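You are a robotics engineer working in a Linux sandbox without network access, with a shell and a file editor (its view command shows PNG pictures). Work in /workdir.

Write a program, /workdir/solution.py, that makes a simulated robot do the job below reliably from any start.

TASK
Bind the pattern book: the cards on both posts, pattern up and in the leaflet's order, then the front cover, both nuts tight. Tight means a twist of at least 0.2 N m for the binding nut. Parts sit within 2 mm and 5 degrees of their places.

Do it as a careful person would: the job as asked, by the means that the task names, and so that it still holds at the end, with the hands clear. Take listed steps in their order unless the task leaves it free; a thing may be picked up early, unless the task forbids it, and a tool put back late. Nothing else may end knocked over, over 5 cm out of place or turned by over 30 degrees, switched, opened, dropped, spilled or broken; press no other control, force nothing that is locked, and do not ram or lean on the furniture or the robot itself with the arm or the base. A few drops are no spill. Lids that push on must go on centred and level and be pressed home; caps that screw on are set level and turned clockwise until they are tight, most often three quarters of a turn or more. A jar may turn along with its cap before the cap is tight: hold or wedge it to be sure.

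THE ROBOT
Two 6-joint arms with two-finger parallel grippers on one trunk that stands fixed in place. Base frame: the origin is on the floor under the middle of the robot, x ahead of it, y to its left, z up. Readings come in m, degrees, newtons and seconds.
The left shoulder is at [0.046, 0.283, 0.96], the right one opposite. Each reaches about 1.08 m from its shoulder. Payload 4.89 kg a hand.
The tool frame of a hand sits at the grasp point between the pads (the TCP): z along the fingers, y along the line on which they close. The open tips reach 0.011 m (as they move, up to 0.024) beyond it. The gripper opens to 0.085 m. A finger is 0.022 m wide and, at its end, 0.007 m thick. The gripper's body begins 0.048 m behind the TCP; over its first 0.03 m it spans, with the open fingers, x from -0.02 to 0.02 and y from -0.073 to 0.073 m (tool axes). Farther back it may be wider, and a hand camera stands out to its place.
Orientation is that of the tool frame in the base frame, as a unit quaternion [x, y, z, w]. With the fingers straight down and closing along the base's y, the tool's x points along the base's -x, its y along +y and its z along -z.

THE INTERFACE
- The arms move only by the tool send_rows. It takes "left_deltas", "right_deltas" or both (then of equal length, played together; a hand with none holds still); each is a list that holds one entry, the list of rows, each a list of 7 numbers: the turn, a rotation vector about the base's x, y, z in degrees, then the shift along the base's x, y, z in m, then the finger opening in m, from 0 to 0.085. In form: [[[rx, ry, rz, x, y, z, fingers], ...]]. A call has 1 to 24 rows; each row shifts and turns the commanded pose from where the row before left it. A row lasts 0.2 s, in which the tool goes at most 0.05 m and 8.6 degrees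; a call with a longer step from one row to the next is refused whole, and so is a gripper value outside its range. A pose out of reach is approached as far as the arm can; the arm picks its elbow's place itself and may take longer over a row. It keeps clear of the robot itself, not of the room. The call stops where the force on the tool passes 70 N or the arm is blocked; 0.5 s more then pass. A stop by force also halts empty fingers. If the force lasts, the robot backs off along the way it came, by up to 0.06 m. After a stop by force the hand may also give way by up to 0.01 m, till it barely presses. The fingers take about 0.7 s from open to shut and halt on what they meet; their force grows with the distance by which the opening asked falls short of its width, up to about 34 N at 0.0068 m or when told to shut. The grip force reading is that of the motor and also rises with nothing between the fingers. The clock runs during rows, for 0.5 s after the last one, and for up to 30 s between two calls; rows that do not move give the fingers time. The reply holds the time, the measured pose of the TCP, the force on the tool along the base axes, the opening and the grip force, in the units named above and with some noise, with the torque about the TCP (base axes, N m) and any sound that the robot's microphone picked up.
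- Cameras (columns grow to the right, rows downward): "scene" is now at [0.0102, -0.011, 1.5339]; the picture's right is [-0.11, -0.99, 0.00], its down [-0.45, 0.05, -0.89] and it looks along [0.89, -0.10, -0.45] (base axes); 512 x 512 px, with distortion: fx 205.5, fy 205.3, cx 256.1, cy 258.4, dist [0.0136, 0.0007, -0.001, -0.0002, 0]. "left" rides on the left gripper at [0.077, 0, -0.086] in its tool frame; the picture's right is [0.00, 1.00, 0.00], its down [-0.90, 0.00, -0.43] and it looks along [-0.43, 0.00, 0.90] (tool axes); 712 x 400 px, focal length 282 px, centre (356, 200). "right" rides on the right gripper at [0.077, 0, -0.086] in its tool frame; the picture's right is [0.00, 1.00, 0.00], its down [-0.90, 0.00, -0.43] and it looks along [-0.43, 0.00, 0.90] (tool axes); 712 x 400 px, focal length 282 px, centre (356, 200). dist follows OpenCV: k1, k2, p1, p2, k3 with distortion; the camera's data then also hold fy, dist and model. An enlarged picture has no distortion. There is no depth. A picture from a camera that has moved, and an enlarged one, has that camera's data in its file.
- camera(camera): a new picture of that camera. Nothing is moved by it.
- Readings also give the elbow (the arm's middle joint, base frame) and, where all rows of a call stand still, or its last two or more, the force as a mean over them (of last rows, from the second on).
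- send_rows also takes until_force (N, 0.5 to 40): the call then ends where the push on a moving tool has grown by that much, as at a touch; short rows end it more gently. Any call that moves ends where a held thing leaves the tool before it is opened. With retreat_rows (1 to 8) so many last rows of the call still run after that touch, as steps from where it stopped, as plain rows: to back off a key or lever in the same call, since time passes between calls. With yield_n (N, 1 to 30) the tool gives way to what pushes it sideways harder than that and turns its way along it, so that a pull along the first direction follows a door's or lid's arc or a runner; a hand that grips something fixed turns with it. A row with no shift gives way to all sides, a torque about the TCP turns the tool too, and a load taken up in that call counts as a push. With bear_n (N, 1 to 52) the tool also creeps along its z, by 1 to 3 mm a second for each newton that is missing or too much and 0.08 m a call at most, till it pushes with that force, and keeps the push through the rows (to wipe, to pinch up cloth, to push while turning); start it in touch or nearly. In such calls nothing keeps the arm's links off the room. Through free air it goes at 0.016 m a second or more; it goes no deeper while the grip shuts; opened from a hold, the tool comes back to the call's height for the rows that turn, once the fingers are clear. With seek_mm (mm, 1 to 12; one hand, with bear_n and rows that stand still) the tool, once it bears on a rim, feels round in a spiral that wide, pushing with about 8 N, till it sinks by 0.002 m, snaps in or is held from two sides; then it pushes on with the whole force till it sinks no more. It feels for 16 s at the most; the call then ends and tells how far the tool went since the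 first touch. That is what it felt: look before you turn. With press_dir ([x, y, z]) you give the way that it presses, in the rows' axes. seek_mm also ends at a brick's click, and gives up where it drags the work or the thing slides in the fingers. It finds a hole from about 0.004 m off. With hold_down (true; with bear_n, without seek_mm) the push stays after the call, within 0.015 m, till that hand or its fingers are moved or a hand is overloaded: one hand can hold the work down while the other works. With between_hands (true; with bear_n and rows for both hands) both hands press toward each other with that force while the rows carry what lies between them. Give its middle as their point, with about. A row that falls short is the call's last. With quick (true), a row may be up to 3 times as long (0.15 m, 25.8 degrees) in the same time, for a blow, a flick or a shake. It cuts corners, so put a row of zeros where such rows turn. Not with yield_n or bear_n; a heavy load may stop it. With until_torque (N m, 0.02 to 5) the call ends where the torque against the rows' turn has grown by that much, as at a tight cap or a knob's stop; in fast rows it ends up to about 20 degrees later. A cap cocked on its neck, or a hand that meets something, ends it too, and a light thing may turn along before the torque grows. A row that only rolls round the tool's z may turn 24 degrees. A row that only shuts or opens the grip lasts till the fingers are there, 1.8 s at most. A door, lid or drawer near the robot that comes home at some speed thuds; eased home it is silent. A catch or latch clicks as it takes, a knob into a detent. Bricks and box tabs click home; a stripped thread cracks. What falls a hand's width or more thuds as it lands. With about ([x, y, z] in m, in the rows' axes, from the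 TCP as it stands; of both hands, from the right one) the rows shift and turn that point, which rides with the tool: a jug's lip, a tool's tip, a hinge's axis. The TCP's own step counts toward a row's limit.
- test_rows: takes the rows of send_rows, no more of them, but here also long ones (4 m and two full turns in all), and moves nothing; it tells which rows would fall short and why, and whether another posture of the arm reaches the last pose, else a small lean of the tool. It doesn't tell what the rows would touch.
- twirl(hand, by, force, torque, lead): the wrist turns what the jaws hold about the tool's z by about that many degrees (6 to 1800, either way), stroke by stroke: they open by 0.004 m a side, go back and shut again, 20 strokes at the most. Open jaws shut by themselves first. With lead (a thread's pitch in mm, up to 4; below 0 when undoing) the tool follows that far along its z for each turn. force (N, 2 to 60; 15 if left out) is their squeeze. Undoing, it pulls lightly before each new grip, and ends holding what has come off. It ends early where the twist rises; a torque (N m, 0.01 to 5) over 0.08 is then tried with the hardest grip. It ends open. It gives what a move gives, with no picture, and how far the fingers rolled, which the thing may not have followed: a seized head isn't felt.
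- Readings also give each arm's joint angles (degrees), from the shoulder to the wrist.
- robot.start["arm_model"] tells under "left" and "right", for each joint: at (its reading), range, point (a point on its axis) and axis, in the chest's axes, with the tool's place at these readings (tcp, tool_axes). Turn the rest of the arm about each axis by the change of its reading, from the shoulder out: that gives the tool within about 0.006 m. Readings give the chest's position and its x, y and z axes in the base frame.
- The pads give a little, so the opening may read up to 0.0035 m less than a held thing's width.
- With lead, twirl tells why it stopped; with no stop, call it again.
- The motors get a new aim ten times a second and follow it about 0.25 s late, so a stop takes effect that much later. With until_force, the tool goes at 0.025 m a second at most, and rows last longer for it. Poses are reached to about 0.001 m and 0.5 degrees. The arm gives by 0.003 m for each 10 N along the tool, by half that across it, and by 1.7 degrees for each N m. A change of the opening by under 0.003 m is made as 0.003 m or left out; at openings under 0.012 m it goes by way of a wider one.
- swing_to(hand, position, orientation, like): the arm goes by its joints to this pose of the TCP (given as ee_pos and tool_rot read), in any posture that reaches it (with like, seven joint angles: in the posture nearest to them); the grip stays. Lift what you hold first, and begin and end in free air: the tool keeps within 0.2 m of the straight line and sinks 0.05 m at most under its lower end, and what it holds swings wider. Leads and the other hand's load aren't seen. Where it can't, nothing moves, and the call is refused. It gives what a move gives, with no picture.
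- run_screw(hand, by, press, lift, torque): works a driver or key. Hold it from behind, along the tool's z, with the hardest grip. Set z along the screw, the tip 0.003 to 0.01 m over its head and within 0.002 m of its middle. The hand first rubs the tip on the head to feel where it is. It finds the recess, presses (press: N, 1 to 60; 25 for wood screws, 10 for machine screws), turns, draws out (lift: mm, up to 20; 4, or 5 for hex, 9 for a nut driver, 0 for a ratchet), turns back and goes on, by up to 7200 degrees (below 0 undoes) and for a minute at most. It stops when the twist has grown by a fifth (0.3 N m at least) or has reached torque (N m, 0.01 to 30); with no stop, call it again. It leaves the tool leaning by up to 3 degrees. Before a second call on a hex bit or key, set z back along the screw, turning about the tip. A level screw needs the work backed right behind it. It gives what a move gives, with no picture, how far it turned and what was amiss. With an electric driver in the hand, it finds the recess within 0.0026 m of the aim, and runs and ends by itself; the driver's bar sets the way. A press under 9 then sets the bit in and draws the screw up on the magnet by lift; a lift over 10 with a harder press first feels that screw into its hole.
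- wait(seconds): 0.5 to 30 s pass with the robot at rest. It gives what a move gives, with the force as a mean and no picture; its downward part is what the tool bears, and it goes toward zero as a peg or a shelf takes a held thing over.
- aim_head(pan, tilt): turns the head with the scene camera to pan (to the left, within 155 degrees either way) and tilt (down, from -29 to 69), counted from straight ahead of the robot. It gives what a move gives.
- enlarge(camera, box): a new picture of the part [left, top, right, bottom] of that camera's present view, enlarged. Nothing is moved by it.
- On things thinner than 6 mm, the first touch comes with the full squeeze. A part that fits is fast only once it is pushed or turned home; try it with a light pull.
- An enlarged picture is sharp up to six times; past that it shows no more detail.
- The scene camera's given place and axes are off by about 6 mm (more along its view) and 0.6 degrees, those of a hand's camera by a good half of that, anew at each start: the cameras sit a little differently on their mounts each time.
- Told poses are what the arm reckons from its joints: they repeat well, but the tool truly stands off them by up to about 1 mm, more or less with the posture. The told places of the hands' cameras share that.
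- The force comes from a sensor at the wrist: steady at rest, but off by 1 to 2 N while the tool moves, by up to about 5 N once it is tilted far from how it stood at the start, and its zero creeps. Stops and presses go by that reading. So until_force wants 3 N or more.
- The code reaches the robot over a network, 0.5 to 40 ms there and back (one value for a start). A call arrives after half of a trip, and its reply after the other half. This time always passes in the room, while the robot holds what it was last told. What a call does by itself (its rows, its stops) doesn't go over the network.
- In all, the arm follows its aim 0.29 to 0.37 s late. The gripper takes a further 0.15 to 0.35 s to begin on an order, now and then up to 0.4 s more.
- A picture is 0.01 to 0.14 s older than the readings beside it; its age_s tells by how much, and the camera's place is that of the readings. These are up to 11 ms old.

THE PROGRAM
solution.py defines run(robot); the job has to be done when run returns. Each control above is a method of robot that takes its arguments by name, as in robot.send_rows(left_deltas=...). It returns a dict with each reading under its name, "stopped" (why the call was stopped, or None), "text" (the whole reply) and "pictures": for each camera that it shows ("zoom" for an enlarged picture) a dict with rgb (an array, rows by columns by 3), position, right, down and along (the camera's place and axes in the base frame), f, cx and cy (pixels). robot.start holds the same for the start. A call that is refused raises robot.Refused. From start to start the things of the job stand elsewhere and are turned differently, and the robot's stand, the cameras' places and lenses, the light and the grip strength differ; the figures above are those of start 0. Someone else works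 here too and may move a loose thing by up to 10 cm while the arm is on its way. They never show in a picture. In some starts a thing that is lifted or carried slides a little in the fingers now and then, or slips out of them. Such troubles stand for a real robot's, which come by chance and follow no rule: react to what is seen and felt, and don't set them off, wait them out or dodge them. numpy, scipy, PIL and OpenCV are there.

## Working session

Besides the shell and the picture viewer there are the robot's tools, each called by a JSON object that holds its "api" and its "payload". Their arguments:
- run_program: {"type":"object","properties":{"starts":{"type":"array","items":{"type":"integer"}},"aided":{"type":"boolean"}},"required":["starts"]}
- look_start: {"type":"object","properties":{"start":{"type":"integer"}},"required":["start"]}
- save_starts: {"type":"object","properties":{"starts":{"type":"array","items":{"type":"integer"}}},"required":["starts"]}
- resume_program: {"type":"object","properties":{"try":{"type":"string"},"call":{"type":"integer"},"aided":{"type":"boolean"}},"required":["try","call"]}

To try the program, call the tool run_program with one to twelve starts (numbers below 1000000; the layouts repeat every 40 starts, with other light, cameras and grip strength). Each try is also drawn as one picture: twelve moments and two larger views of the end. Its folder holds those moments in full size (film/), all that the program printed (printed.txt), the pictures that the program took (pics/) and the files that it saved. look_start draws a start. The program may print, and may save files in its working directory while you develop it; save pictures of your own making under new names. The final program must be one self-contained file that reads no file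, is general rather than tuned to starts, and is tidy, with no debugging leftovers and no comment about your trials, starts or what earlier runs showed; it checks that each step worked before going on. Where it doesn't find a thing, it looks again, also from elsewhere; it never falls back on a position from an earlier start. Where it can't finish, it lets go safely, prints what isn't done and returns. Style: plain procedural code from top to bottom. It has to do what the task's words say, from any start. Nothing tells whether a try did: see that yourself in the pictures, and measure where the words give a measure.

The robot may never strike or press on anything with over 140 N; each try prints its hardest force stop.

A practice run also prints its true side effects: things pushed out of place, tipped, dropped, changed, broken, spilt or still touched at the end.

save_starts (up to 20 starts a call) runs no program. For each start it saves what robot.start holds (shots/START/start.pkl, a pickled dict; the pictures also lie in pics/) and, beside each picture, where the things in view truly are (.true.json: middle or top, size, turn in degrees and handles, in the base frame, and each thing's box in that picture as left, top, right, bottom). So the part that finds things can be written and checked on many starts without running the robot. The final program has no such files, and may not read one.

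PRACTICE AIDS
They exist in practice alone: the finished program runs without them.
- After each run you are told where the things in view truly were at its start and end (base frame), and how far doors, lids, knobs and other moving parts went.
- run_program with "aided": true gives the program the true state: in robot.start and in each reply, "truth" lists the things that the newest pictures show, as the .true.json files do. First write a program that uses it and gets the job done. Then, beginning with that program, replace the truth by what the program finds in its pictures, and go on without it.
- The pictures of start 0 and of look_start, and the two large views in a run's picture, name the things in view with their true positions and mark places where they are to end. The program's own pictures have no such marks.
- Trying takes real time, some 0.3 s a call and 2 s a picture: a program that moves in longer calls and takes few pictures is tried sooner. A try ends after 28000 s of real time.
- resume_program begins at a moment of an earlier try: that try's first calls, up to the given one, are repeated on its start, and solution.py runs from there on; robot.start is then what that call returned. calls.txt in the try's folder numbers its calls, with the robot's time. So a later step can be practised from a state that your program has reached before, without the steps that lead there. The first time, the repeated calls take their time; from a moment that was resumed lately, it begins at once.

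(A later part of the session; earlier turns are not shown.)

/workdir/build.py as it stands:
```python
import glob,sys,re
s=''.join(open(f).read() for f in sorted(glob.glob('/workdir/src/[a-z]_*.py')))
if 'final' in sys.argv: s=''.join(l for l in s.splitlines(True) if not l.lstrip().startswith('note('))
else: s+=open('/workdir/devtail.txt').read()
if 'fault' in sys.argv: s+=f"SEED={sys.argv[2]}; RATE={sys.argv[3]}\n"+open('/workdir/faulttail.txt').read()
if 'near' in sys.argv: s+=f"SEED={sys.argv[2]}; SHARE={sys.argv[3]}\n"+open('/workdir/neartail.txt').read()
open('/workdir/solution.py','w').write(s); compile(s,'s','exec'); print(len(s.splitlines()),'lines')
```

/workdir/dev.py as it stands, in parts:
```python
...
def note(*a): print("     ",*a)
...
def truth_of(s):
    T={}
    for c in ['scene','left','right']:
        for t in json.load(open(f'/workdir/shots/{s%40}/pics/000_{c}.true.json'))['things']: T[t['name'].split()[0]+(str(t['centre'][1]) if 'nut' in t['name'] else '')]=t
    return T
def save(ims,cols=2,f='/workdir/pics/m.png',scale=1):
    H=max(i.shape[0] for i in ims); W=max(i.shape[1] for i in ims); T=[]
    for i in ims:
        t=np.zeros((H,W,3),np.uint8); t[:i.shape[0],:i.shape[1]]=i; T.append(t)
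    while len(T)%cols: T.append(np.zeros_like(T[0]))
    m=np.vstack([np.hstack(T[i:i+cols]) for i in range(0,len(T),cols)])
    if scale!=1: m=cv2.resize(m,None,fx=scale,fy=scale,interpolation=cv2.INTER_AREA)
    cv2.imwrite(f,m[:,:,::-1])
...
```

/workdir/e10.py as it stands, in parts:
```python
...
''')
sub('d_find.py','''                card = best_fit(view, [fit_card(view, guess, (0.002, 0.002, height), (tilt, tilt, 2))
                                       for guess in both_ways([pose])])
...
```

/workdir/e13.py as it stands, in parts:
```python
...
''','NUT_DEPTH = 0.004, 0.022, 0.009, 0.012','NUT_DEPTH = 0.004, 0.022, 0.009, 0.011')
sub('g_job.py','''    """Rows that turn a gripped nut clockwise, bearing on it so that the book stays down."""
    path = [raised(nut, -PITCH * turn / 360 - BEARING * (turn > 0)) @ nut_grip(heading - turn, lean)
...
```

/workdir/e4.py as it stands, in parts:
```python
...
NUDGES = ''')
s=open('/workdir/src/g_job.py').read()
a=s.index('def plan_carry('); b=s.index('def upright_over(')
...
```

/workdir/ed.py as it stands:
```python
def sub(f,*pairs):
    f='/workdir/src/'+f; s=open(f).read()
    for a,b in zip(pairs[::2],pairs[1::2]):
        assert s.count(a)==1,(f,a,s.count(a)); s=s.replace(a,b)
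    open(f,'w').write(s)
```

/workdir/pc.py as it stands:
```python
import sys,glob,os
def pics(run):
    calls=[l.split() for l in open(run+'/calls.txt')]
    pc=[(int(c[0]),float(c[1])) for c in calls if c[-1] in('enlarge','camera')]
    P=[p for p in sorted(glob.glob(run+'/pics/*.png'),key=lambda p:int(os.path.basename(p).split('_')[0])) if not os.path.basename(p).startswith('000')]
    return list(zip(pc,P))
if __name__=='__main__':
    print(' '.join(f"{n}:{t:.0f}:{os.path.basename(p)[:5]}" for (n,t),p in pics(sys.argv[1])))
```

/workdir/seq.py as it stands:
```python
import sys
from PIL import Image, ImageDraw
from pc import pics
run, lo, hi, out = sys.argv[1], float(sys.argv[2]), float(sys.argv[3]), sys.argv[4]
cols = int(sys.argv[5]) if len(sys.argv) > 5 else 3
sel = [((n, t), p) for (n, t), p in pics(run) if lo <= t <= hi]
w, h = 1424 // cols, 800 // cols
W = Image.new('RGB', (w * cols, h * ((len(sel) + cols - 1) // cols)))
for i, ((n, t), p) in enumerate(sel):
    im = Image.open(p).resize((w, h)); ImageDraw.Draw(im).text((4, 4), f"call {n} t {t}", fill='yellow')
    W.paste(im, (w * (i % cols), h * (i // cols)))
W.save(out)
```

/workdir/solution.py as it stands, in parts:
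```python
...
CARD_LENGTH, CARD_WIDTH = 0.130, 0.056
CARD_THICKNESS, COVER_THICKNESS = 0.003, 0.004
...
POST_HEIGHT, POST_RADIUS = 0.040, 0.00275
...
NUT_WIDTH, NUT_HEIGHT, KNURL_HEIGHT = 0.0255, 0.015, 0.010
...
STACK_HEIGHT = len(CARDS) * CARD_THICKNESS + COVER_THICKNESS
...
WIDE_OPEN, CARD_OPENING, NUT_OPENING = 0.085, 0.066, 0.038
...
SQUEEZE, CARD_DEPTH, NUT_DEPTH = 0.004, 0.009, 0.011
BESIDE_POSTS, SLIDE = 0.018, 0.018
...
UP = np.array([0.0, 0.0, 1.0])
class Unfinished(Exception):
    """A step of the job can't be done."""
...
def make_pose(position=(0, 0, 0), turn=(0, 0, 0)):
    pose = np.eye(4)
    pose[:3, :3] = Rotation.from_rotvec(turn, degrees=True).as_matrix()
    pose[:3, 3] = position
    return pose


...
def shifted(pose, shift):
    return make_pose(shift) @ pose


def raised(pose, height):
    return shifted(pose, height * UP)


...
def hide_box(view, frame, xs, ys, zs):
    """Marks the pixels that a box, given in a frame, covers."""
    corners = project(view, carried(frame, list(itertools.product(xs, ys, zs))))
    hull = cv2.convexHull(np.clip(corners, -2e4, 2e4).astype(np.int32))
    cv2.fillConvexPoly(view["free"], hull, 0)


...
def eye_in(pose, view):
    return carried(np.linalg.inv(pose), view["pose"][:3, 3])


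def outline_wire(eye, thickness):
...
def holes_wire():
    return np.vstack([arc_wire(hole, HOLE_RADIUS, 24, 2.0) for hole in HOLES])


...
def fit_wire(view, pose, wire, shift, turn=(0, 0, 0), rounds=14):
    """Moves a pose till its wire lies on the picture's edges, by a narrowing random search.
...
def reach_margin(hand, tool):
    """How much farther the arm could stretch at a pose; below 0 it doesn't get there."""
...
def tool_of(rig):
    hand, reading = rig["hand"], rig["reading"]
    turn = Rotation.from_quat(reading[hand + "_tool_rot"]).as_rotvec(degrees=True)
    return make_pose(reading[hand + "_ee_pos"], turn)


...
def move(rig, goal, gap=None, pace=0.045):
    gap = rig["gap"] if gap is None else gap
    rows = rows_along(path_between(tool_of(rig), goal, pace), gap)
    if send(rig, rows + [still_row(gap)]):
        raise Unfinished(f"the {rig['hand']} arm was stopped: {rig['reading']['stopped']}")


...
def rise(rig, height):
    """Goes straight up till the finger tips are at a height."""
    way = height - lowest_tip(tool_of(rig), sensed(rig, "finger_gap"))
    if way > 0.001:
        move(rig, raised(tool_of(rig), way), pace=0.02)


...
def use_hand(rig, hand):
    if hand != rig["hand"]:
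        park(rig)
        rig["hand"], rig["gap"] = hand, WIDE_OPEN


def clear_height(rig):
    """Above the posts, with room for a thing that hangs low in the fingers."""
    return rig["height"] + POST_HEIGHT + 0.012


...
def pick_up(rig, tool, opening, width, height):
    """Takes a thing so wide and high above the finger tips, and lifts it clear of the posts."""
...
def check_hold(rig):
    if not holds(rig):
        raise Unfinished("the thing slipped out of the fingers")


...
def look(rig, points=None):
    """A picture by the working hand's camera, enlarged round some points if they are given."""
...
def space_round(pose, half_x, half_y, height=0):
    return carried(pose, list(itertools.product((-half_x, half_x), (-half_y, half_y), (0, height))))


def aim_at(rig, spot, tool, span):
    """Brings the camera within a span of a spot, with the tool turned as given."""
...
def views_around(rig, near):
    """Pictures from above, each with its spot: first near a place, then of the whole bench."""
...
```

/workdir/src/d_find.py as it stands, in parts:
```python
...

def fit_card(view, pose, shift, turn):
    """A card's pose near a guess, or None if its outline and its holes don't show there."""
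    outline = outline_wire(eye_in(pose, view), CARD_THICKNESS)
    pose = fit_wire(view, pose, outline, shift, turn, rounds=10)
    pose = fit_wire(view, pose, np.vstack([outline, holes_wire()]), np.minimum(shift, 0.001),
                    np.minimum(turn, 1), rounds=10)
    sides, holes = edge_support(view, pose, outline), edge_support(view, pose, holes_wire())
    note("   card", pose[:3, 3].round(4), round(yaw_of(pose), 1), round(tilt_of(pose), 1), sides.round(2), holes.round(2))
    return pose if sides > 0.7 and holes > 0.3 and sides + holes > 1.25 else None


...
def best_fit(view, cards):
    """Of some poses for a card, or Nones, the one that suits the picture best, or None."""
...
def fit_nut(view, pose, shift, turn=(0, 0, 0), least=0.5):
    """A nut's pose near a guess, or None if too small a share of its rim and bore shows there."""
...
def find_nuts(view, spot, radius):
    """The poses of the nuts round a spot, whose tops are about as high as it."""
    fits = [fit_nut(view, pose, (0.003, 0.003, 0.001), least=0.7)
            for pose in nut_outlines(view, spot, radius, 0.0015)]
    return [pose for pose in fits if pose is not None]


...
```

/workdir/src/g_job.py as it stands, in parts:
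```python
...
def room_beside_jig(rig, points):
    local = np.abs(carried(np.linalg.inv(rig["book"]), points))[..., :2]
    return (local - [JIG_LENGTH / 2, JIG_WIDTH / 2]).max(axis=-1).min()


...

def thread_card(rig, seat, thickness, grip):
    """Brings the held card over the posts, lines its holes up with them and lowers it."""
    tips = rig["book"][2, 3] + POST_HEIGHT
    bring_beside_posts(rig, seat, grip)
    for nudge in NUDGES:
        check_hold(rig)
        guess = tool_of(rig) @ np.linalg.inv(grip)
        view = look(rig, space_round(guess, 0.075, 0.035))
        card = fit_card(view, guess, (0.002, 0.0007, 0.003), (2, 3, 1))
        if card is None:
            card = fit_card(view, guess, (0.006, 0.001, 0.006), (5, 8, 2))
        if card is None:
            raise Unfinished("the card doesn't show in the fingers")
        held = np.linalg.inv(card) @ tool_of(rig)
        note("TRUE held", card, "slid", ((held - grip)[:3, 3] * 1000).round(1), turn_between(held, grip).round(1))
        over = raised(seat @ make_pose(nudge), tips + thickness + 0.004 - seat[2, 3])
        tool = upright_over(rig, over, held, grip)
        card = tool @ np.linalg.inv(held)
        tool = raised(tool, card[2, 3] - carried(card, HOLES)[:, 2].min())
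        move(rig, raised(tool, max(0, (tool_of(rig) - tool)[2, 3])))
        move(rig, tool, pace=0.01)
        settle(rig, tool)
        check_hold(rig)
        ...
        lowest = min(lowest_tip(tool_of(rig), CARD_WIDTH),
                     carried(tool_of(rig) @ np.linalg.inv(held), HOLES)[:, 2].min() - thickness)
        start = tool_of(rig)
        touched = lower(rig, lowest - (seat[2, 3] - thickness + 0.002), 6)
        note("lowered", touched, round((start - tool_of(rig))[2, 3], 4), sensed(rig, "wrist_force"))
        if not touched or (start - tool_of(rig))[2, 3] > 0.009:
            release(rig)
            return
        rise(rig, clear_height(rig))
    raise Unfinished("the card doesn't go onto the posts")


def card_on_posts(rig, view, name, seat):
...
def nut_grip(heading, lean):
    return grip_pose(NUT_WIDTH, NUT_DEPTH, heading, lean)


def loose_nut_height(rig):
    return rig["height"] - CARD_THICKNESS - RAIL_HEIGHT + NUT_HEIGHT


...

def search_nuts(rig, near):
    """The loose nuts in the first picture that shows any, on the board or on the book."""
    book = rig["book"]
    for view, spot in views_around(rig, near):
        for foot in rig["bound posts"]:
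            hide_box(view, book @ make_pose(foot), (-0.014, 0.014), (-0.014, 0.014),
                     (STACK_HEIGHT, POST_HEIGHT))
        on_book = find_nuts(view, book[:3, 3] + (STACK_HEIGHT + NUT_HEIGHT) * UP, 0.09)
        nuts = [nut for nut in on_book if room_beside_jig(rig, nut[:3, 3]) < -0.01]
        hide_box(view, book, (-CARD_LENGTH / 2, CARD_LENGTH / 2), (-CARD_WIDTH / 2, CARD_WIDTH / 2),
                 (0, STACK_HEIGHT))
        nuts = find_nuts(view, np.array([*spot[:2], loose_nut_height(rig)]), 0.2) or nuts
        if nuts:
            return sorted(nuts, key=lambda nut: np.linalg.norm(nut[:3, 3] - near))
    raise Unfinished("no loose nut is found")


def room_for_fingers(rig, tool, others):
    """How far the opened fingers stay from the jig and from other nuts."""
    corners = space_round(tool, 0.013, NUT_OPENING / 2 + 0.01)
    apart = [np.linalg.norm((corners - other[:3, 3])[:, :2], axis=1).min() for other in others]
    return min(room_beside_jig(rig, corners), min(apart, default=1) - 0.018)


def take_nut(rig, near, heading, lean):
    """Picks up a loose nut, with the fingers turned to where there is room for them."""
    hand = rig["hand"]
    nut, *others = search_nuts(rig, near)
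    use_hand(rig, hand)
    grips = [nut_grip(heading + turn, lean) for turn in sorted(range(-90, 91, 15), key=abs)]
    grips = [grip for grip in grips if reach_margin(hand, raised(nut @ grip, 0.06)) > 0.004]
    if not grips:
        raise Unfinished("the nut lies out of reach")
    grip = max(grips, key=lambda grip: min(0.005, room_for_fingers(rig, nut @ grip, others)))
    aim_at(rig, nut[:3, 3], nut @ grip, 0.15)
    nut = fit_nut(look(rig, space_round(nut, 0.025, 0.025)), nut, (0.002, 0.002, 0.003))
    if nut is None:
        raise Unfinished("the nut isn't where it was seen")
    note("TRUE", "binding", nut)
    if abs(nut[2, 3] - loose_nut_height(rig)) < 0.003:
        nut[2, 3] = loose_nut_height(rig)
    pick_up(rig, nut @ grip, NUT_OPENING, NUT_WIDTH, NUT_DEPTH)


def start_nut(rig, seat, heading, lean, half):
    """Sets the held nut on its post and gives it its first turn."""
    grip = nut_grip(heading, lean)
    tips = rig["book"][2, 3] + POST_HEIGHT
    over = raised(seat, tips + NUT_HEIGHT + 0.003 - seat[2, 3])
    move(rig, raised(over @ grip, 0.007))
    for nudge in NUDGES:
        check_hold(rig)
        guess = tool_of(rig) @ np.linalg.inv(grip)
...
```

```bash
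cd /workdir && python3 - <<'EOF'
from ed import sub
sub('d_find.py','''def fit_card(view, pose, shift, turn):
    """A card's pose near a guess, or None if its outline and its holes don't show there."""
    outline = outline_wire(eye_in(pose, view), CARD_THICKNESS)
    pose = fit_wire(view, pose, outline, shift, turn, rounds=10)
    pose = fit_wire(view, pose, np.vstack([outline, holes_wire()]), np.minimum(shift, 0.001),
                    np.minimum(turn, 1), rounds=10)
''','''def fit_card(view, pose, shift, turn, holes_first=False):
    """A card's pose near a guess, or None if its outline and its holes don't show there.

    Seen at a slant, only the holes tell a dark card's upper edges from its lower ones."""
    outline = outline_wire(eye_in(pose, view), CARD_THICKNESS)
    whole = np.vstack([outline, holes_wire()])
    pose = fit_wire(view, pose, whole if holes_first else outline, shift, turn, rounds=10)
    pose = fit_wire(view, pose, whole, np.minimum(shift, 0.001), np.minimum(turn, 1), rounds=10)
''')
sub('g_job.py','''def thread_card(rig, seat, thickness, grip):''','''def grip_as_seen(rig, grip):
    """The tool in the held card's frame; if that is unclear, it looks again farther back."""
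    for _ in range(3):
        check_hold(rig)
        guess = tool_of(rig) @ np.linalg.inv(grip)
        view = look(rig, space_round(guess, 0.075, 0.035))
        card = best_fit(view, [fit_card(view, guess, (0.002, 0.0007, 0.003), (2, 3, 1), True),
                               fit_card(view, guess, (0.006, 0.001, 0.006), (5, 8, 2))])
        if card is not None:
            note("TRUE held", card)
            return np.linalg.inv(card) @ tool_of(rig)
        move(rig, shifted(tool_of(rig), -BESIDE_POSTS * rig["book"][:3, 1]))
    raise Unfinished("the card doesn't show in the fingers")


def thread_card(rig, seat, thickness, grip):''','''        check_hold(rig)
        guess = tool_of(rig) @ np.linalg.inv(grip)
        view = look(rig, space_round(guess, 0.075, 0.035))
        card = fit_card(view, guess, (0.002, 0.0007, 0.003), (2, 3, 1))
        if card is None:
            card = fit_card(view, guess, (0.006, 0.001, 0.006), (5, 8, 2))
        if card is None:
            raise Unfinished("the card doesn't show in the fingers")
        held = np.linalg.inv(card) @ tool_of(rig)
        note("TRUE held", card, "slid",''','''        held = grip_as_seen(rig, grip)
        note("slid",''')
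s=open('src/g_job.py').read()
a=s.index('def search_nuts('); b=s.index('def room_for_fingers(')
s=s[:a]+'''def sighted_nuts(rig, near):
    """What looks like a loose nut in one picture after another, first on the board, then on
    the book; each with the others on the board."""
    book = rig["book"]
    for view, spot in views_around(rig, near):
        for foot in rig["bound posts"]:
            hide_box(view, book @ make_pose(foot), (-0.014, 0.014), (-0.014, 0.014),
                     (STACK_HEIGHT, POST_HEIGHT))
        nuts = find_nuts(view, book[:3, 3] + (STACK_HEIGHT + NUT_HEIGHT) * UP, 0.09)
        on_book = [nut for nut in nuts if room_beside_jig(rig, nut[:3, 3]) < -0.01]
        hide_box(view, book, (-CARD_LENGTH / 2, CARD_LENGTH / 2), (-CARD_WIDTH / 2, CARD_WIDTH / 2),
                 (0, STACK_HEIGHT))
        nuts = find_nuts(view, np.array([*spot[:2], loose_nut_height(rig)]), 0.2)
        on_board = [nut for nut in nuts if room_beside_jig(rig, nut[:3, 3]) > -0.003]
        for nut in sorted(on_board, key=lambda nut: np.linalg.norm(nut[:3, 3] - near)) + on_book:
            yield nut, [other for other in on_board if other is not nut]


'''+s[b:]
a=s.index('def take_nut('); b=s.index('def start_nut(')
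s=s[:a]+'''def take_nut(rig, near, heading, lean):
    """Picks up the first nut that also shows from close by, gripping it where there is room."""
    hand = rig["hand"]
    for nut, others in sighted_nuts(rig, near):
        grips = [nut_grip(heading + turn, lean) for turn in sorted(range(-90, 91, 15), key=abs)]
        grips = [grip for grip in grips if reach_margin(hand, raised(nut @ grip, 0.06)) > 0.004]
        if not grips:
            continue
        grip = max(grips, key=lambda grip: min(0.005, room_for_fingers(rig, nut @ grip, others)))
        use_hand(rig, hand)
        aim_at(rig, nut[:3, 3], nut @ grip, 0.15)
        nut = fit_nut(look(rig, space_round(nut, 0.025, 0.025)), nut, (0.002, 0.002, 0.003))
        if nut is not None:
            note("TRUE", "binding", nut)
            if abs(nut[2, 3] - loose_nut_height(rig)) < 0.003:
                nut[2, 3] = loose_nut_height(rig)
            pick_up(rig, nut @ grip, NUT_OPENING, NUT_WIDTH, NUT_DEPTH)
            return
    raise Unfinished("no loose nut is found within reach")


'''+s[b:]
open('src/g_job.py','w').write(s)
sub('g_job.py','''            rise(rig, clear_height(rig))
            return
    raise Unfinished("the nut doesn't get tight")''','''            rise(rig, clear_height(rig))
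            print(f"nut: tightened with {twists[-1]:.2f} N m")
            return
    raise Unfinished("the nut doesn't get tight")''')
EOF
python3 build.py final && python3 lint.py | grep -v shadows; diff final_v3.py solution.py | head -150 | grep -c '^[<>]'; grep -n "def fit_card" -A14 solution.py
```

```text
1422 lines
unused top ['run']
triple blanks 0 []
85
486:def fit_card(view, pose, shift, turn, holes_first=False):
487-    """A card's pose near a guess, or None if its outline and its holes don't show there.
488-
489-    Seen at a slant, only the holes tell a dark card's upper edges from its lower ones."""
490-    outline = outline_wire(eye_in(pose, view), CARD_THICKNESS)
491-    whole = np.vstack([outline, holes_wire()])
492-    pose = fit_wire(view, pose, whole if holes_first else outline, shift, turn, rounds=10)
493-    pose = fit_wire(view, pose, whole, np.minimum(shift, 0.001), np.minimum(turn, 1), rounds=10)
494-    sides, holes = edge_support(view, pose, outline), edge_support(view, pose, holes_wire())
495-    return pose if sides > 0.7 and holes > 0.3 and sides + holes > 1.25 else None
496-
497-
498-def likeness(view, face, pose):
499-    return cv2.matchTemplate(pattern_of(view, pose), face["pattern"], cv2.TM_CCORR_NORMED).max()
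500-
```

```bash
cd /workdir && python3 - <<'EOF'
from ed import sub
sub('g_job.py','''print(f"nut: tightened with {twists[-1]:.2f} N m")''','''print(f"nut: tight; its greatest twists read {twists[-2]:.2f} and {twists[-1]:.2f} N m")''')
EOF
python3 build.py final && python3 lint.py | grep -v shadows; cp solution.py final_v4.py; cp -r src src_bak6; python3 - <<'EOF'
from dev import *
for s in range(40):
    try:
        T=truth_of(s); c=T['black']['centre']; print(s,(round(c[0]+.07,3),round(c[1]+.165,3)),end='; ')
    except Exception as e: print(s,'?',end='; ')
EOF
```

```text
1422 lines
unused top ['run']
triple blanks 0 []
0 (0.901, -0.02); 1 (0.801, 0.08); 2 (0.801, 0.18); 3 (0.901, 0.08); 4 (0.801, 0.13); 5 (0.801, 0.13); 6 (0.801, 0.03); 7 (0.851, 0.03); 8 (0.901, 0.08); 9 (0.801, 0.18); 10 (0.801, 0.18); 11 (0.901, 0.03); 12 (0.801, 0.13); 13 (0.851, 0.03); 14 (0.901, 0.03); 15 (0.901, 0.13); 16 (0.801, 0.13); 17 (0.801, 0.08); 18 (0.901, 0.08); 19 (0.901, 0.18); 20 (0.801, 0.03); 21 (0.901, -0.02); 22 (0.801, 0.08); 23 (0.901, 0.13); 24 (0.851, 0.18); 25 (0.801, 0.08); 26 (0.901, 0.08); 27 (0.851, 0.18); 28 (0.801, 0.03); 29 (0.901, -0.02); 30 (0.901, 0.13); 31 (0.901, -0.02); 32 (0.851, 0.18); 33 (0.851, 0.03); 34 (0.801, 0.13); 35 (0.801, 0.08); 36 (0.801, -0.02); 37 (0.851, 0.08); 38 (0.901, 0.08); 39 (0.901, 0.08); 
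```

{"api": "run_program", "payload": {"starts": [335,320,321,323,325,328,331,332,334,336,339,341]}}

```text
start 335: the program ran to its end; ended at 772 s after 450 calls; force stops 0; side effects: none; picture: runs/042_start335/film.png
truly, at the start (base frame, m): black pattern card middle [0.831, -0.035, 0.762], turned -90.0 degrees; purple pattern card middle [0.931, 0.455, 0.762], turned -90.0 degrees; blue pattern card middle [0.931, -0.195, 0.762], turned -90.0 degrees; green pattern card middle [0.831, 0.295, 0.762], turned -90.0 degrees; yellow pattern card middle [0.931, -0.035, 0.762], turned -90.0 degrees; orange pattern card middle [0.831, 0.455, 0.762], turned -90.0 degrees; red pattern card middle [0.931, 0.295, 0.762], turned -90.0 degrees; front cover middle [0.831, -0.195, 0.763], turned -90.0 degrees; binding nut middle [0.806, 0.17, 0.76], turned -90.0 degrees; binding nut middle [0.814, 0.1, 0.76], turned 89.0 degrees
truly, at the end (base frame, m): black pattern card middle [0.9, 0.131, 0.766], turned -90.0 degrees; purple pattern card middle [0.901, 0.131, 0.769], turned -90.0 degrees; blue pattern card middle [0.901, 0.131, 0.772], turned -90.0 degrees; green pattern card middle [0.9, 0.131, 0.775], turned -90.0 degrees; yellow pattern card middle [0.9, 0.131, 0.778], turned -90.0 degrees; orange pattern card middle [0.9, 0.131, 0.781], turned -90.0 degrees; red pattern card middle [0.9, 0.131, 0.784], turned -90.0 degrees; front cover middle [0.9, 0.131, 0.788], turned -90.0 degrees; binding nut middle [0.916, 0.089, 0.797], turned -118.0 degrees; binding nut middle [0.917, 0.173, 0.797], turned 61.0 degrees
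nut: tight; its greatest twists read 0.34 and 0.34 N m
nut: tight; its greatest twists read 0.33 and 0.33 N m
The book is bound: black, purple, blue, green, yellow, orange, red, front cover, both nuts tight.

start 320: the program ran to its end; ended at 892 s after 565 calls; force stops 0; side effects: none; picture: runs/042_start320/film.png
truly, at the start (base frame, m): black pattern card middle [0.831, -0.185, 0.762], turned -90.0 degrees; purple pattern card middle [0.931, 0.305, 0.762], turned -90.0 degrees; blue pattern card middle [0.931, -0.345, 0.762], turned -90.0 degrees; green pattern card middle [0.831, 0.145, 0.762], turned -90.0 degrees; yellow pattern card middle [0.931, -0.185, 0.762], turned -90.0 degrees; orange pattern card middle [0.831, 0.305, 0.762], turned -90.0 degrees; red pattern card middle [0.931, 0.145, 0.762], turned -90.0 degrees; front cover middle [0.831, -0.345, 0.763], turned -90.0 degrees; binding nut middle [0.806, 0.02, 0.76], turned -90.0 degrees; binding nut middle [0.806, -0.06, 0.76], turned -90.0 degrees; back cover middle [0.901, -0.02, 0.783], turned -90.0 degrees; kit board middle [0.881, -0.02, 0.752], turned -90.0 degrees
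truly, at the end (base frame, m): black pattern card middle [0.901, -0.019, 0.766], turned -90.0 degrees; purple pattern card middle [0.901, -0.019, 0.769], turned -90.0 degrees; blue pattern card middle [0.901, -0.019, 0.772], turned -90.0 degrees; green pattern card middle [0.901, -0.019, 0.775], turned -90.0 degrees; yellow pattern card middle [0.901, -0.02, 0.778], turned -90.0 degrees; orange pattern card middle [0.901, -0.019, 0.781], turned -90.0 degrees; red pattern card middle [0.901, -0.019, 0.784], turned -90.0 degrees; front cover middle [0.901, -0.019, 0.788], turned -90.0 degrees; binding nut middle [0.917, -0.062, 0.797], turned -119.0 degrees; binding nut middle [0.917, 0.022, 0.797], turned -114.0 degrees
nut: tight; its greatest twists read 0.31 and 0.34 N m
nut: tight; its greatest twists read 0.31 and 0.34 N m
The book is bound: black, purple, blue, green, yellow, orange, red, front cover, both nuts tight.

start 321: the program ran to its end; ended at 743 s after 435 calls; force stops 0; side effects: none; picture: runs/042_start321/film.png
truly, at the start (base frame, m): black pattern card middle [0.731, -0.085, 0.762], turned -90.0 degrees; purple pattern card middle [0.831, 0.405, 0.762], turned -90.0 degrees; blue pattern card middle [0.831, -0.245, 0.762], turned -90.0 degrees; green pattern card middle [0.731, 0.245, 0.762], turned -90.0 degrees; yellow pattern card middle [0.831, -0.085, 0.762], turned -90.0 degrees; orange pattern card middle [0.731, 0.405, 0.762], turned -90.0 degrees; red pattern card middle [0.831, 0.245, 0.762], turned -90.0 degrees; front cover middle [0.731, -0.245, 0.763], turned -90.0 degrees; binding nut middle [0.706, 0.12, 0.76], turned -90.0 degrees; binding nut middle [0.706, 0.04, 0.76], turned -90.0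 degrees; back cover middle [0.801, 0.08, 0.783], turned -90.0 degrees; kit board middle [0.781, 0.08, 0.752], turned -90.0 degrees
truly, at the end (base frame, m): black pattern card middle [0.801, 0.08, 0.766], turned -91.0 degrees; purple pattern card middle [0.801, 0.081, 0.769], turned -90.0 degrees; blue pattern card middle [0.801, 0.08, 0.772], turned -91.0 degrees; green pattern card middle [0.8, 0.08, 0.775], turned -91.0 degrees; yellow pattern card middle [0.8, 0.081, 0.778], turned -91.0 degrees; orange pattern card middle [0.801, 0.08, 0.781], turned -91.0 degrees; red pattern card middle [0.8, 0.08, 0.784], turned -91.0 degrees; front cover middle [0.8, 0.08, 0.788], turned -91.0 degrees; binding nut middle [0.816, 0.038, 0.797], turned -119.0 degrees; binding nut middle [0.817, 0.122, 0.797], turned -115.0 degrees
nut: tight; its greatest twists read 0.31 and 0.32 N m
nut: tight; its greatest twists read 0.31 and 0.32 N m
The book is bound: black, purple, blue, green, yellow, orange, red, front cover, both nuts tight.

start 323: the program ran to its end; ended at 923 s after 548 calls; force stops 0; side effects: none; picture: runs/042_start323/film.png
truly, at the start (base frame, m): black pattern card middle [0.831, -0.085, 0.762], turned -90.0 degrees; purple pattern card middle [0.931, 0.405, 0.762], turned -90.0 degrees; blue pattern card middle [0.931, -0.245, 0.762], turned -90.0 degrees; green pattern card middle [0.831, 0.245, 0.762], turned -90.0 degrees; yellow pattern card middle [0.931, -0.085, 0.762], turned -90.0 degrees; orange pattern card middle [0.831, 0.405, 0.762], turned -90.0 degrees; red pattern card middle [0.931, 0.245, 0.762], turned -90.0 degrees; front cover middle [0.831, -0.245, 0.763], turned -90.0 degrees; binding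 nut middle [0.812, 0.133, 0.76], turned -117.0 degrees; binding nut middle [0.823, 0.032, 0.76], turned -13.0 degrees
truly, at the end (base frame, m): black pattern card middle [0.9, 0.081, 0.766], turned -90.0 degrees; purple pattern card middle [0.9, 0.08, 0.769], turned -90.0 degrees; blue pattern card middle [0.9, 0.08, 0.772], turned -90.0 degrees; green pattern card middle [0.9, 0.08, 0.775], turned -90.0 degrees; yellow pattern card middle [0.9, 0.081, 0.778], turned -90.0 degrees; orange pattern card middle [0.9, 0.081, 0.781], turned -90.0 degrees; red pattern card middle [0.9, 0.08, 0.784], turned -90.0 degrees; front cover middle [0.9, 0.081, 0.788], turned -90.0 degrees; binding nut middle [0.916, 0.039, 0.797], turned -144.0 degrees; binding nut middle [0.916, 0.123, 0.797], turned -19.0 degrees
nut: the left arm was stopped: stopped in row 4 (left hand): the held thing left the tool; the commanded pose is now the measured one
nut: tight; its greatest twists read 0.32 and 0.37 N m
nut: the left arm was stopped: stopped in row 4 (left hand): the held thing left the tool; the commanded pose is now the measured one
nut: tight; its greatest twists read 0.30 and 0.31 N m
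The book is bound: black, purple, blue, green, yellow, orange, red, front cover, both nuts tight.

start 325: the program ran to its end; ended at 713 s after 436 calls; force stops 0; side effects: none; picture: runs/042_start325/film.png
truly, at the start (base frame, m): black pattern card middle [0.731, -0.035, 0.762], turned -90.0 degrees; purple pattern card middle [0.831, 0.455, 0.762], turned -90.0 degrees; blue pattern card middle [0.831, -0.195, 0.762], turned -90.0 degrees; green pattern card middle [0.731, 0.295, 0.762], turned -90.0 degrees; yellow pattern card middle [0.831, -0.035, 0.762], turned -90.0 degrees; orange pattern card middle [0.731, 0.455, 0.762], turned -90.0 degrees; red pattern card middle [0.831, 0.295, 0.762], turned -90.0 degrees; front cover middle [0.731, -0.195, 0.763], turned -90.0 degrees; binding nut middle [0.713, 0.186, 0.76], turned -90.0 degrees; binding nut middle [0.706, 0.09, 0.76], turned -90.0 degrees; back cover middle [0.801, 0.13, 0.783], turned -90.0 degrees; kit board middle [0.781, 0.13, 0.752], turned -90.0 degrees
truly, at the end (base frame, m): black pattern card middle [0.8, 0.13, 0.766], turned -90.0 degrees; purple pattern card middle [0.801, 0.131, 0.769], turned -90.0 degrees; blue pattern card middle [0.8, 0.131, 0.772], turned -90.0 degrees; green pattern card middle [0.8, 0.131, 0.775], turned -90.0 degrees; yellow pattern card middle [0.801, 0.13, 0.778], turned -90.0 degrees; orange pattern card middle [0.8, 0.13, 0.781], turned -90.0 degrees; red pattern card middle [0.8, 0.131, 0.784], turned -91.0 degrees; front cover middle [0.8, 0.131, 0.788], turned -90.0 degrees; binding nut middle [0.816, 0.089, 0.797], turned -129.0 degrees; binding nut middle [0.817, 0.173, 0.797], turned -117.0 degrees
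nut: tight; its greatest twists read 0.31 and 0.33 N m
nut: the left arm was stopped: stopped in row 4 (left hand): the held thing left the tool; the commanded pose is now the measured one
nut: tight; its greatest twists read 0.32 and 0.35 N m
The book is bound: black, purple, blue, green, yellow, orange, red, front cover, both nuts tight.

start 328: the program ran to its end; ended at 840 s after 508 calls; force stops 0; side effects: none; picture: runs/042_start328/film.png
truly, at the start (base frame, m): black pattern card middle [0.831, -0.085, 0.762], turned -90.0 degrees; purple pattern card middle [0.931, 0.405, 0.762], turned -90.0 degrees; blue pattern card middle [0.931, -0.245, 0.762], turned -90.0 degrees; green pattern card middle [0.831, 0.245, 0.762], turned -90.0 degrees; yellow pattern card middle [0.931, -0.085, 0.762], turned -90.0 degrees; orange pattern card middle [0.831, 0.405, 0.762], turned -90.0 degrees; red pattern card middle [0.931, 0.245, 0.762], turned -90.0 degrees; front cover middle [0.831, -0.245, 0.763], turned -90.0 degrees; binding nut middle [0.806, 0.12, 0.76], turned -90.0 degrees; binding nut middle [0.823, 0.032, 0.76], turned -151.0 degrees
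truly, at the end (base frame, m): black pattern card middle [0.9, 0.081, 0.766], turned -90.0 degrees; purple pattern card middle [0.9, 0.081, 0.769], turned -90.0 degrees; blue pattern card middle [0.901, 0.081, 0.772], turned -90.0 degrees; green pattern card middle [0.901, 0.081, 0.775], turned -90.0 degrees; yellow pattern card middle [0.901, 0.081, 0.778], turned -90.0 degrees; orange pattern card middle [0.9, 0.081, 0.781], turned -90.0 degrees; red pattern card middle [0.9, 0.081, 0.784], turned -90.0 degrees; front cover middle [0.9, 0.081, 0.788], turned -90.0 degrees; binding nut middle [0.916, 0.039, 0.797], turned -123.0 degrees; binding nut middle [0.916, 0.123, 0.797], turned -176.0 degrees
nut: tight; its greatest twists read 0.33 and 0.33 N m
nut: tight; its greatest twists read 0.32 and 0.37 N m
The book is bound: black, purple, blue, green, yellow, orange, red, front cover, both nuts tight.

start 331: the program ran to its end; ended at 941 s after 581 calls; force stops 0; side effects: none; picture: runs/042_start331/film.png
truly, at the start (base frame, m): black pattern card middle [0.831, -0.135, 0.762], turned -90.0 degrees; purple pattern card middle [0.931, 0.355, 0.762], turned -90.0 degrees; blue pattern card middle [0.931, -0.295, 0.762], turned -90.0 degrees; green pattern card middle [0.831, 0.195, 0.762], turned -90.0 degrees; yellow pattern card middle [0.931, -0.135, 0.762], turned -90.0 degrees; orange pattern card middle [0.831, 0.355, 0.762], turned -90.0 degrees; red pattern card middle [0.931, 0.195, 0.762], turned -90.0 degrees; front cover middle [0.831, -0.295, 0.763], turned -90.0 degrees; binding nut middle [0.794, 0.051, 0.76], turned -70.0 degrees; binding nut middle [0.806, -0.01, 0.76], turned -90.0 degrees
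truly, at the end (base frame, m): black pattern card middle [0.901, 0.031, 0.766], turned -91.0 degrees; purple pattern card middle [0.9, 0.031, 0.769], turned -91.0 degrees; blue pattern card middle [0.901, 0.031, 0.772], turned -90.0 degrees; green pattern card middle [0.901, 0.031, 0.775], turned -90.0 degrees; yellow pattern card middle [0.901, 0.031, 0.778], turned -90.0 degrees; orange pattern card middle [0.9, 0.03, 0.781], turned -90.0 degrees; red pattern card middle [0.9, 0.031, 0.784], turned -91.0 degrees; front cover middle [0.9, 0.03, 0.788], turned -90.0 degrees; binding nut middle [0.916, -0.012, 0.797], turned -98.0 degrees; binding nut middle [0.917, 0.072, 0.797], turned -113.0 degrees
nut: tight; its greatest twists read 0.32 and 0.32 N m
nut: tight; its greatest twists read 0.31 and 0.32 N m
The book is bound: black, purple, blue, green, yellow, orange, red, front cover, both nuts tight.

start 332: the program ran to its end; ended at 729 s after 432 calls; force stops 0; side effects: none; picture: runs/042_start332/film.png
truly, at the start (base frame, m): black pattern card middle [0.731, -0.035, 0.762], turned -90.0 degrees; purple pattern card middle [0.831, 0.455, 0.762], turned -90.0 degrees; blue pattern card middle [0.831, -0.195, 0.762], turned -90.0 degrees; green pattern card middle [0.731, 0.295, 0.762], turned -90.0 degrees; yellow pattern card middle [0.831, -0.035, 0.762], turned -90.0 degrees; orange pattern card middle [0.731, 0.455, 0.762], turned -90.0 degrees; red pattern card middle [0.831, 0.295, 0.762], turned -90.0 degrees; front cover middle [0.731, -0.195, 0.763], turned -90.0 degrees; binding nut middle [0.699, 0.161, 0.76], turned -36.0 degrees; binding nut middle [0.706, 0.09, 0.76], turned -90.0 degrees; back cover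 middle [0.801, 0.13, 0.783], turned -90.0 degrees; kit board middle [0.781, 0.13, 0.752], turned -90.0 degrees
truly, at the end (base frame, m): black pattern card middle [0.8, 0.131, 0.766], turned -90.0 degrees; purple pattern card middle [0.8, 0.131, 0.769], turned -90.0 degrees; blue pattern card middle [0.8, 0.131, 0.772], turned -90.0 degrees; green pattern card middle [0.8, 0.131, 0.775], turned -90.0 degrees; yellow pattern card middle [0.8, 0.131, 0.778], turned -90.0 degrees; orange pattern card middle [0.8, 0.131, 0.781], turned -90.0 degrees; red pattern card middle [0.8, 0.131, 0.784], turned -90.0 degrees; front cover middle [0.8, 0.131, 0.788], turned -90.0 degrees; binding nut middle [0.816, 0.089, 0.797], turned -68.0 degrees; binding nut middle [0.816, 0.173, 0.797], turned -119.0 degrees
nut: tight; its greatest twists read 0.31 and 0.33 N m
nut: tight; its greatest twists read 0.33 and 0.36 N m
The book is bound: black, purple, blue, green, yellow, orange, red, front cover, both nuts tight.

start 334: the program ran to its end; ended at 870 s after 558 calls; force stops 0; side effects: none; picture: runs/042_start334/film.png
truly, at the start (base frame, m): black pattern card middle [0.831, -0.135, 0.762], turned -90.0 degrees; purple pattern card middle [0.931, 0.355, 0.762], turned -90.0 degrees; blue pattern card middle [0.931, -0.295, 0.762], turned -90.0 degrees; green pattern card middle [0.831, 0.195, 0.762], turned -90.0 degrees; yellow pattern card middle [0.931, -0.135, 0.762], turned -90.0 degrees; orange pattern card middle [0.831, 0.355, 0.762], turned -90.0 degrees; red pattern card middle [0.931, 0.195, 0.762], turned -90.0 degrees; front cover middle [0.831, -0.295, 0.763], turned -90.0 degrees; binding nut middle [0.806, 0.07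, 0.76], turned -90.0 degrees; binding nut middle [0.802, -0.029, 0.76], turned 7.0 degrees
truly, at the end (base frame, m): black pattern card middle [0.9, 0.03, 0.766], turned -91.0 degrees; purple pattern card middle [0.901, 0.03, 0.769], turned -90.0 degrees; blue pattern card middle [0.901, 0.029, 0.772], turned -91.0 degrees; green pattern card middle [0.901, 0.03, 0.775], turned -91.0 degrees; yellow pattern card middle [0.901, 0.029, 0.778], turned -91.0 degrees; orange pattern card middle [0.901, 0.03, 0.781], turned -91.0 degrees; red pattern card middle [0.901, 0.03, 0.784], turned -91.0 degrees; front cover middle [0.901, 0.03, 0.788], turned -91.0 degrees; binding nut middle [0.917, -0.013, 0.797], turned -125.0 degrees; binding nut middle [0.917, 0.071, 0.797], turned -84.0 degrees
nut: tight; its greatest twists read 0.36 and 0.36 N m
nut: tight; its greatest twists read 0.33 and 0.34 N m
The book is bound: black, purple, blue, green, yellow, orange, red, front cover, both nuts tight.

start 336: the program ran to its end; ended at 772 s after 462 calls; force stops 0; side effects: none; picture: runs/042_start336/film.png
truly, at the start (base frame, m): black pattern card middle [0.731, -0.035, 0.762], turned -90.0 degrees; purple pattern card middle [0.831, 0.455, 0.762], turned -90.0 degrees; blue pattern card middle [0.831, -0.195, 0.762], turned -90.0 degrees; green pattern card middle [0.731, 0.295, 0.762], turned -90.0 degrees; yellow pattern card middle [0.831, -0.035, 0.762], turned -90.0 degrees; orange pattern card middle [0.731, 0.455, 0.762], turned -90.0 degrees; red pattern card middle [0.831, 0.295, 0.762], turned -90.0 degrees; front cover middle [0.731, -0.195, 0.763], turned -90.0 degrees; binding nut middle [0.706, 0.17, 0.76],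 turned -90.0 degrees; binding nut middle [0.695, 0.076, 0.76], turned 175.0 degrees; back cover middle [0.801, 0.13, 0.783], turned -90.0 degrees; kit board middle [0.781, 0.13, 0.752], turned -90.0 degrees
truly, at the end (base frame, m): black pattern card middle [0.801, 0.131, 0.766], turned -90.0 degrees; purple pattern card middle [0.801, 0.131, 0.769], turned -90.0 degrees; blue pattern card middle [0.8, 0.131, 0.772], turned -90.0 degrees; green pattern card middle [0.8, 0.131, 0.775], turned -90.0 degrees; yellow pattern card middle [0.801, 0.131, 0.778], turned -90.0 degrees; orange pattern card middle [0.8, 0.13, 0.781], turned -91.0 degrees; red pattern card middle [0.8, 0.131, 0.784], turned -90.0 degrees; front cover middle [0.8, 0.131, 0.788], turned -90.0 degrees; binding nut middle [0.816, 0.088, 0.797], turned -123.0 degrees; binding nut middle [0.817, 0.172, 0.797], turned 151.0 degrees
black: the left arm was stopped: stopped in row 5 (left hand): the held thing left the tool; the commanded pose is now the measured one
yellow: the left arm was stopped: stopped in row 3 (left hand): the held thing left the tool; the commanded pose is now the measured one
nut: tight; its greatest twists read 0.30 and 0.32 N m
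nut: tight; its greatest twists read 0.32 and 0.34 N m
The book is bound: black, purple, blue, green, yellow, orange, red, front cover, both nuts tight.

start 339: the program ran to its end; ended at 713 s after 444 calls; force stops 0; side effects: none; picture: runs/042_start339/film.png
truly, at the start (base frame, m): black pattern card middle [0.831, 0.015, 0.762], turned -90.0 degrees; purple pattern card middle [0.931, 0.505, 0.762], turned -90.0 degrees; blue pattern card middle [0.931, -0.145, 0.762], turned -90.0 degrees; green pattern card middle [0.831, 0.345, 0.762], turned -90.0 degrees; yellow pattern card middle [0.931, 0.015, 0.762], turned -90.0 degrees; orange pattern card middle [0.831, 0.505, 0.762], turned -90.0 degrees; red pattern card middle [0.931, 0.345, 0.762], turned -90.0 degrees; front cover middle [0.831, -0.145, 0.763], turned -90.0 degrees; binding nut middle [0.788, 0.225, 0.76], turned 19.0 degrees; binding nut middle [0.791, 0.129, 0.76], turned -54.0 degrees
truly, at the end (base frame, m): black pattern card middle [0.901, 0.181, 0.766], turned -90.0 degrees; purple pattern card middle [0.9, 0.181, 0.769], turned -91.0 degrees; blue pattern card middle [0.9, 0.181, 0.772], turned -90.0 degrees; green pattern card middle [0.9, 0.181, 0.775], turned -91.0 degrees; yellow pattern card middle [0.9, 0.181, 0.778], turned -90.0 degrees; orange pattern card middle [0.901, 0.181, 0.781], turned -90.0 degrees; red pattern card middle [0.9, 0.181, 0.784], turned -90.0 degrees; front cover middle [0.901, 0.181, 0.788], turned -90.0 degrees; binding nut middle [0.917, 0.223, 0.797], turned -11.0 degrees; binding nut middle [0.916, 0.139, 0.797], turned -90.0 degrees
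nut: tight; its greatest twists read 0.31 and 0.38 N m
nut: tight; its greatest twists read 0.36 and 0.37 N m
The book is bound: black, purple, blue, green, yellow, orange, red, front cover, both nuts tight.

start 341: the program ran to its end; ended at 940 s after 584 calls; force stops 0; side effects: none; picture: runs/042_start341/film.png
truly, at the start (base frame, m): black pattern card middle [0.831, -0.185, 0.762], turned -90.0 degrees; purple pattern card middle [0.931, 0.305, 0.762], turned -90.0 degrees; blue pattern card middle [0.931, -0.345, 0.762], turned -90.0 degrees; green pattern card middle [0.831, 0.145, 0.762], turned -90.0 degrees; yellow pattern card middle [0.931, -0.185, 0.762], turned -90.0 degrees; orange pattern card middle [0.831, 0.305, 0.762], turned -90.0 degrees; red pattern card middle [0.931, 0.145, 0.762], turned -90.0 degrees; front cover middle [0.831, -0.345, 0.763], turned -90.0 degrees; binding nut middle [0.806, 0.02, 0.76], turned -90.0 degrees; binding nut middle [0.806, -0.06, 0.76], turned -90.0 degrees
truly, at the end (base frame, m): black pattern card middle [0.901, -0.02, 0.766], turned -91.0 degrees; purple pattern card middle [0.901, -0.019, 0.769], turned -90.0 degrees; blue pattern card middle [0.901, -0.019, 0.772], turned -91.0 degrees; green pattern card middle [0.901, -0.019, 0.775], turned -91.0 degrees; yellow pattern card middle [0.901, -0.019, 0.778], turned -90.0 degrees; orange pattern card middle [0.9, -0.019, 0.781], turned -90.0 degrees; red pattern card middle [0.901, -0.02, 0.784], turned -91.0 degrees; front cover middle [0.901, -0.02, 0.788], turned -90.0 degrees; binding nut middle [0.916, -0.062, 0.797], turned -119.0 degrees; binding nut middle [0.917, 0.022, 0.797], turned -113.0 degrees
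nut: tight; its greatest twists read 0.31 and 0.34 N m
nut: tight; its greatest twists read 0.31 and 0.32 N m
The book is bound: black, purple, blue, green, yellow, orange, red, front cover, both nuts tight.
```

```bash
cd /workdir && for s in 323 325; do python3 - <<EOF
from pc import pics
r='runs/042_start$s'
print($s,' '.join(f"{n}:{t:.0f}:{p.split('/')[-1][4]}" for (n,t),p in pics(r) if t>250))
EOF
done; grep -l "held thing left" runs/*/printed.txt | while read f; do echo $f $(grep "held thing left" $f | sed 's/the [a-z]* arm was stopped: stopped in//; s/(.*//' | tr '\n' ';'); done
```

```text
323 154:259:z 156:261:z 158:264:l 165:275:z 176:289:z 178:291:z 180:293:l 188:306:z 195:315:z 198:323:r 211:349:z 213:352:l 220:362:z 227:371:z 229:375:z 230:375:z 232:377:l 234:380:z 242:392:z 243:392:z 245:394:l 247:398:z 254:408:z 265:428:z 266:428:z 272:436:z 275:440:z 368:627:z 369:627:z 371:629:z 372:629:z 374:631:l 376:634:z 384:647:z 385:647:z 387:649:l 389:652:z 396:662:z 403:675:z 404:675:z 410:683:z 416:690:z 546:919:z 547:919:z
325 168:251:z 170:253:l 177:263:z 185:274:z 187:277:z 188:277:z 190:280:l 192:283:z 199:293:z 209:310:z 210:310:z 215:317:z 220:323:z 295:478:z 296:478:z 298:479:z 299:479:z 301:482:l 303:484:z 311:495:z 312:495:z 314:497:l 316:500:z 323:510:z 331:525:z 332:525:z 337:532:z 340:536:z 434:710:z 435:710:z
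runs/017_start43/printed.txt red: row 3 ;
runs/018_start76/printed.txt blue: row 5 ;
runs/021_start129/printed.txt red: row 5 ;
runs/021_start137/printed.txt purple: row 9 ;
runs/029_start129/printed.txt nut: row 4 ;
runs/030_start216/printed.txt front cover: row 6 ;
runs/031_start230/printed.txt front cover: row 5 ;
runs/032_start216/printed.txt nut: row 4 ;
runs/032_start224/printed.txt nut: row 4 ;
runs/033_start242/printed.txt nut: row 4 ;
runs/041_start295/printed.txt row 8 ;
runs/041_start300/printed.txt yellow: row 5 ;
runs/042_start323/printed.txt nut: row 4 ;nut: row 4 ;
runs/042_start325/printed.txt nut: row 4 ;
runs/042_start336/printed.txt black: row 5 ;yellow: row 3 ;
```

```bash
cd /workdir && python3 seq.py runs/042_start323 376 409 /tmp/a.png 4 && python3 seq.py runs/042_start323 630 663 /tmp/b.png 4 && python3 seq.py runs/042_start325 481 511 /tmp/c.png 4 && python3 - <<'EOF'
from PIL import Image
I=[Image.open(f'/tmp/{x}.png') for x in 'abc']
W=Image.new('RGB',(I[0].width,sum(i.height for i in I))); y=0
for i in I: W.paste(i,(0,y)); y+=i.height
W.resize((W.width*7//8,W.height*7//8)).save('/tmp/s.png')
EOF
sed -n 234,243p runs/042_start323/calls.txt | tr '\n' ';'; for r in 029_start129 032_start216 033_start242; do grep -B3 -A1 "nut: the" runs/$r/log.txt | grep -v "   nut" | cut -c1-150; done
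```

```text
234 380.5 s enlarge;235 382.4 s send_rows;236 383.8 s send_rows;237 386.1 s send_rows;238 387.4 s send_rows;239 388.9 s send_rows;240 390.0 s send_rows;241 391.6 s send_rows;242 391.6 s enlarge;243 391.7 s enlarge; 316  475.7 TRUE binding bindin err [-0.2  0.7 -1.2] yaw 90.0 tilt 0.0/0
 320  482.2 gripped 0.0256 19.0 [0.2, 0.0, 0.7]
 321  483.4 STOP stopped in row 4 (left hand): the held thing left the tool; the commanded pose is now the measured one
 321  483.4 PRINT nut: the left arm was stopped: stopped in row 4 (left hand): the held thing left the tool; the commanded pose is now the measured on
 322  484.6 plan nut left 0 -20 96
 319  490.3 TRUE binding bindin err [ 1.3  0.2 -0.7] yaw 90.0 tilt 0.0/0 @take_nut/bind_nut/run/run
 323  497.2 gripped 0.0256 19.7 [-0.3, 0.0, 0.3] @pick_up/take_nut/bind_nut/run/run
 324  498.3 STOP stopped in row 4 (left hand): the held thing left the tool; the commanded pose is now the measured one @f/send/move/rise/pick_up
 324  498.3 PRINT nut: the left arm was stopped: stopped in row 4 (left hand): the held thing left the tool; the commanded pose is now the measured on
 325  499.4 plan nut left 0 -24 96 @bind_nut/run/run
 227  333.6 TRUE binding bindin err [-0.9  0.  -0.9] yaw 90.0 tilt 0.0/0 @take_nut/bind_nut/run/run
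 231  340.9 gripped 0.0253 18.3 [-0.3, -0.8, 0.2] @pick_up/take_nut/bind_nut/run/run
 232  342.3 STOP stopped in row 4 (left hand): the held thing left the tool; the commanded pose is now the measured one @f/send/send/move/rise
 232  342.3 PRINT nut: the left arm was stopped: stopped in row 4 (left hand): the held thing left the tool; the commanded pose is now the measured on
 233  343.4 plan nut left 0 -15 96 @bind_nut/run/run
--
 240  350.1 TRUE binding bindin err [-1.6  0.  -0.6] yaw 87.0 tilt 0.0/0 @take_nut/bind_nut/run/run
 244  357.1 gripped 0.0253 18.1 [0.5, -0.8, 0.2] @pick_up/take_nut/bind_nut/run/run
 248  361.3 INJECTED at [0.759 0.174 0.841] [('bindin', [0.715, 0.221, 0.76], -105.0, 0), ('bindin', [0.709, 0.132, 0.76], -104.0, 0)] @send/move/star
 248  361.3 PRINT nut: the left arm was stopped: injected drop @print/bind_nut/run/run
 249  362.7 plan nut left 0 -15 96 @bind_nut/run/run
```

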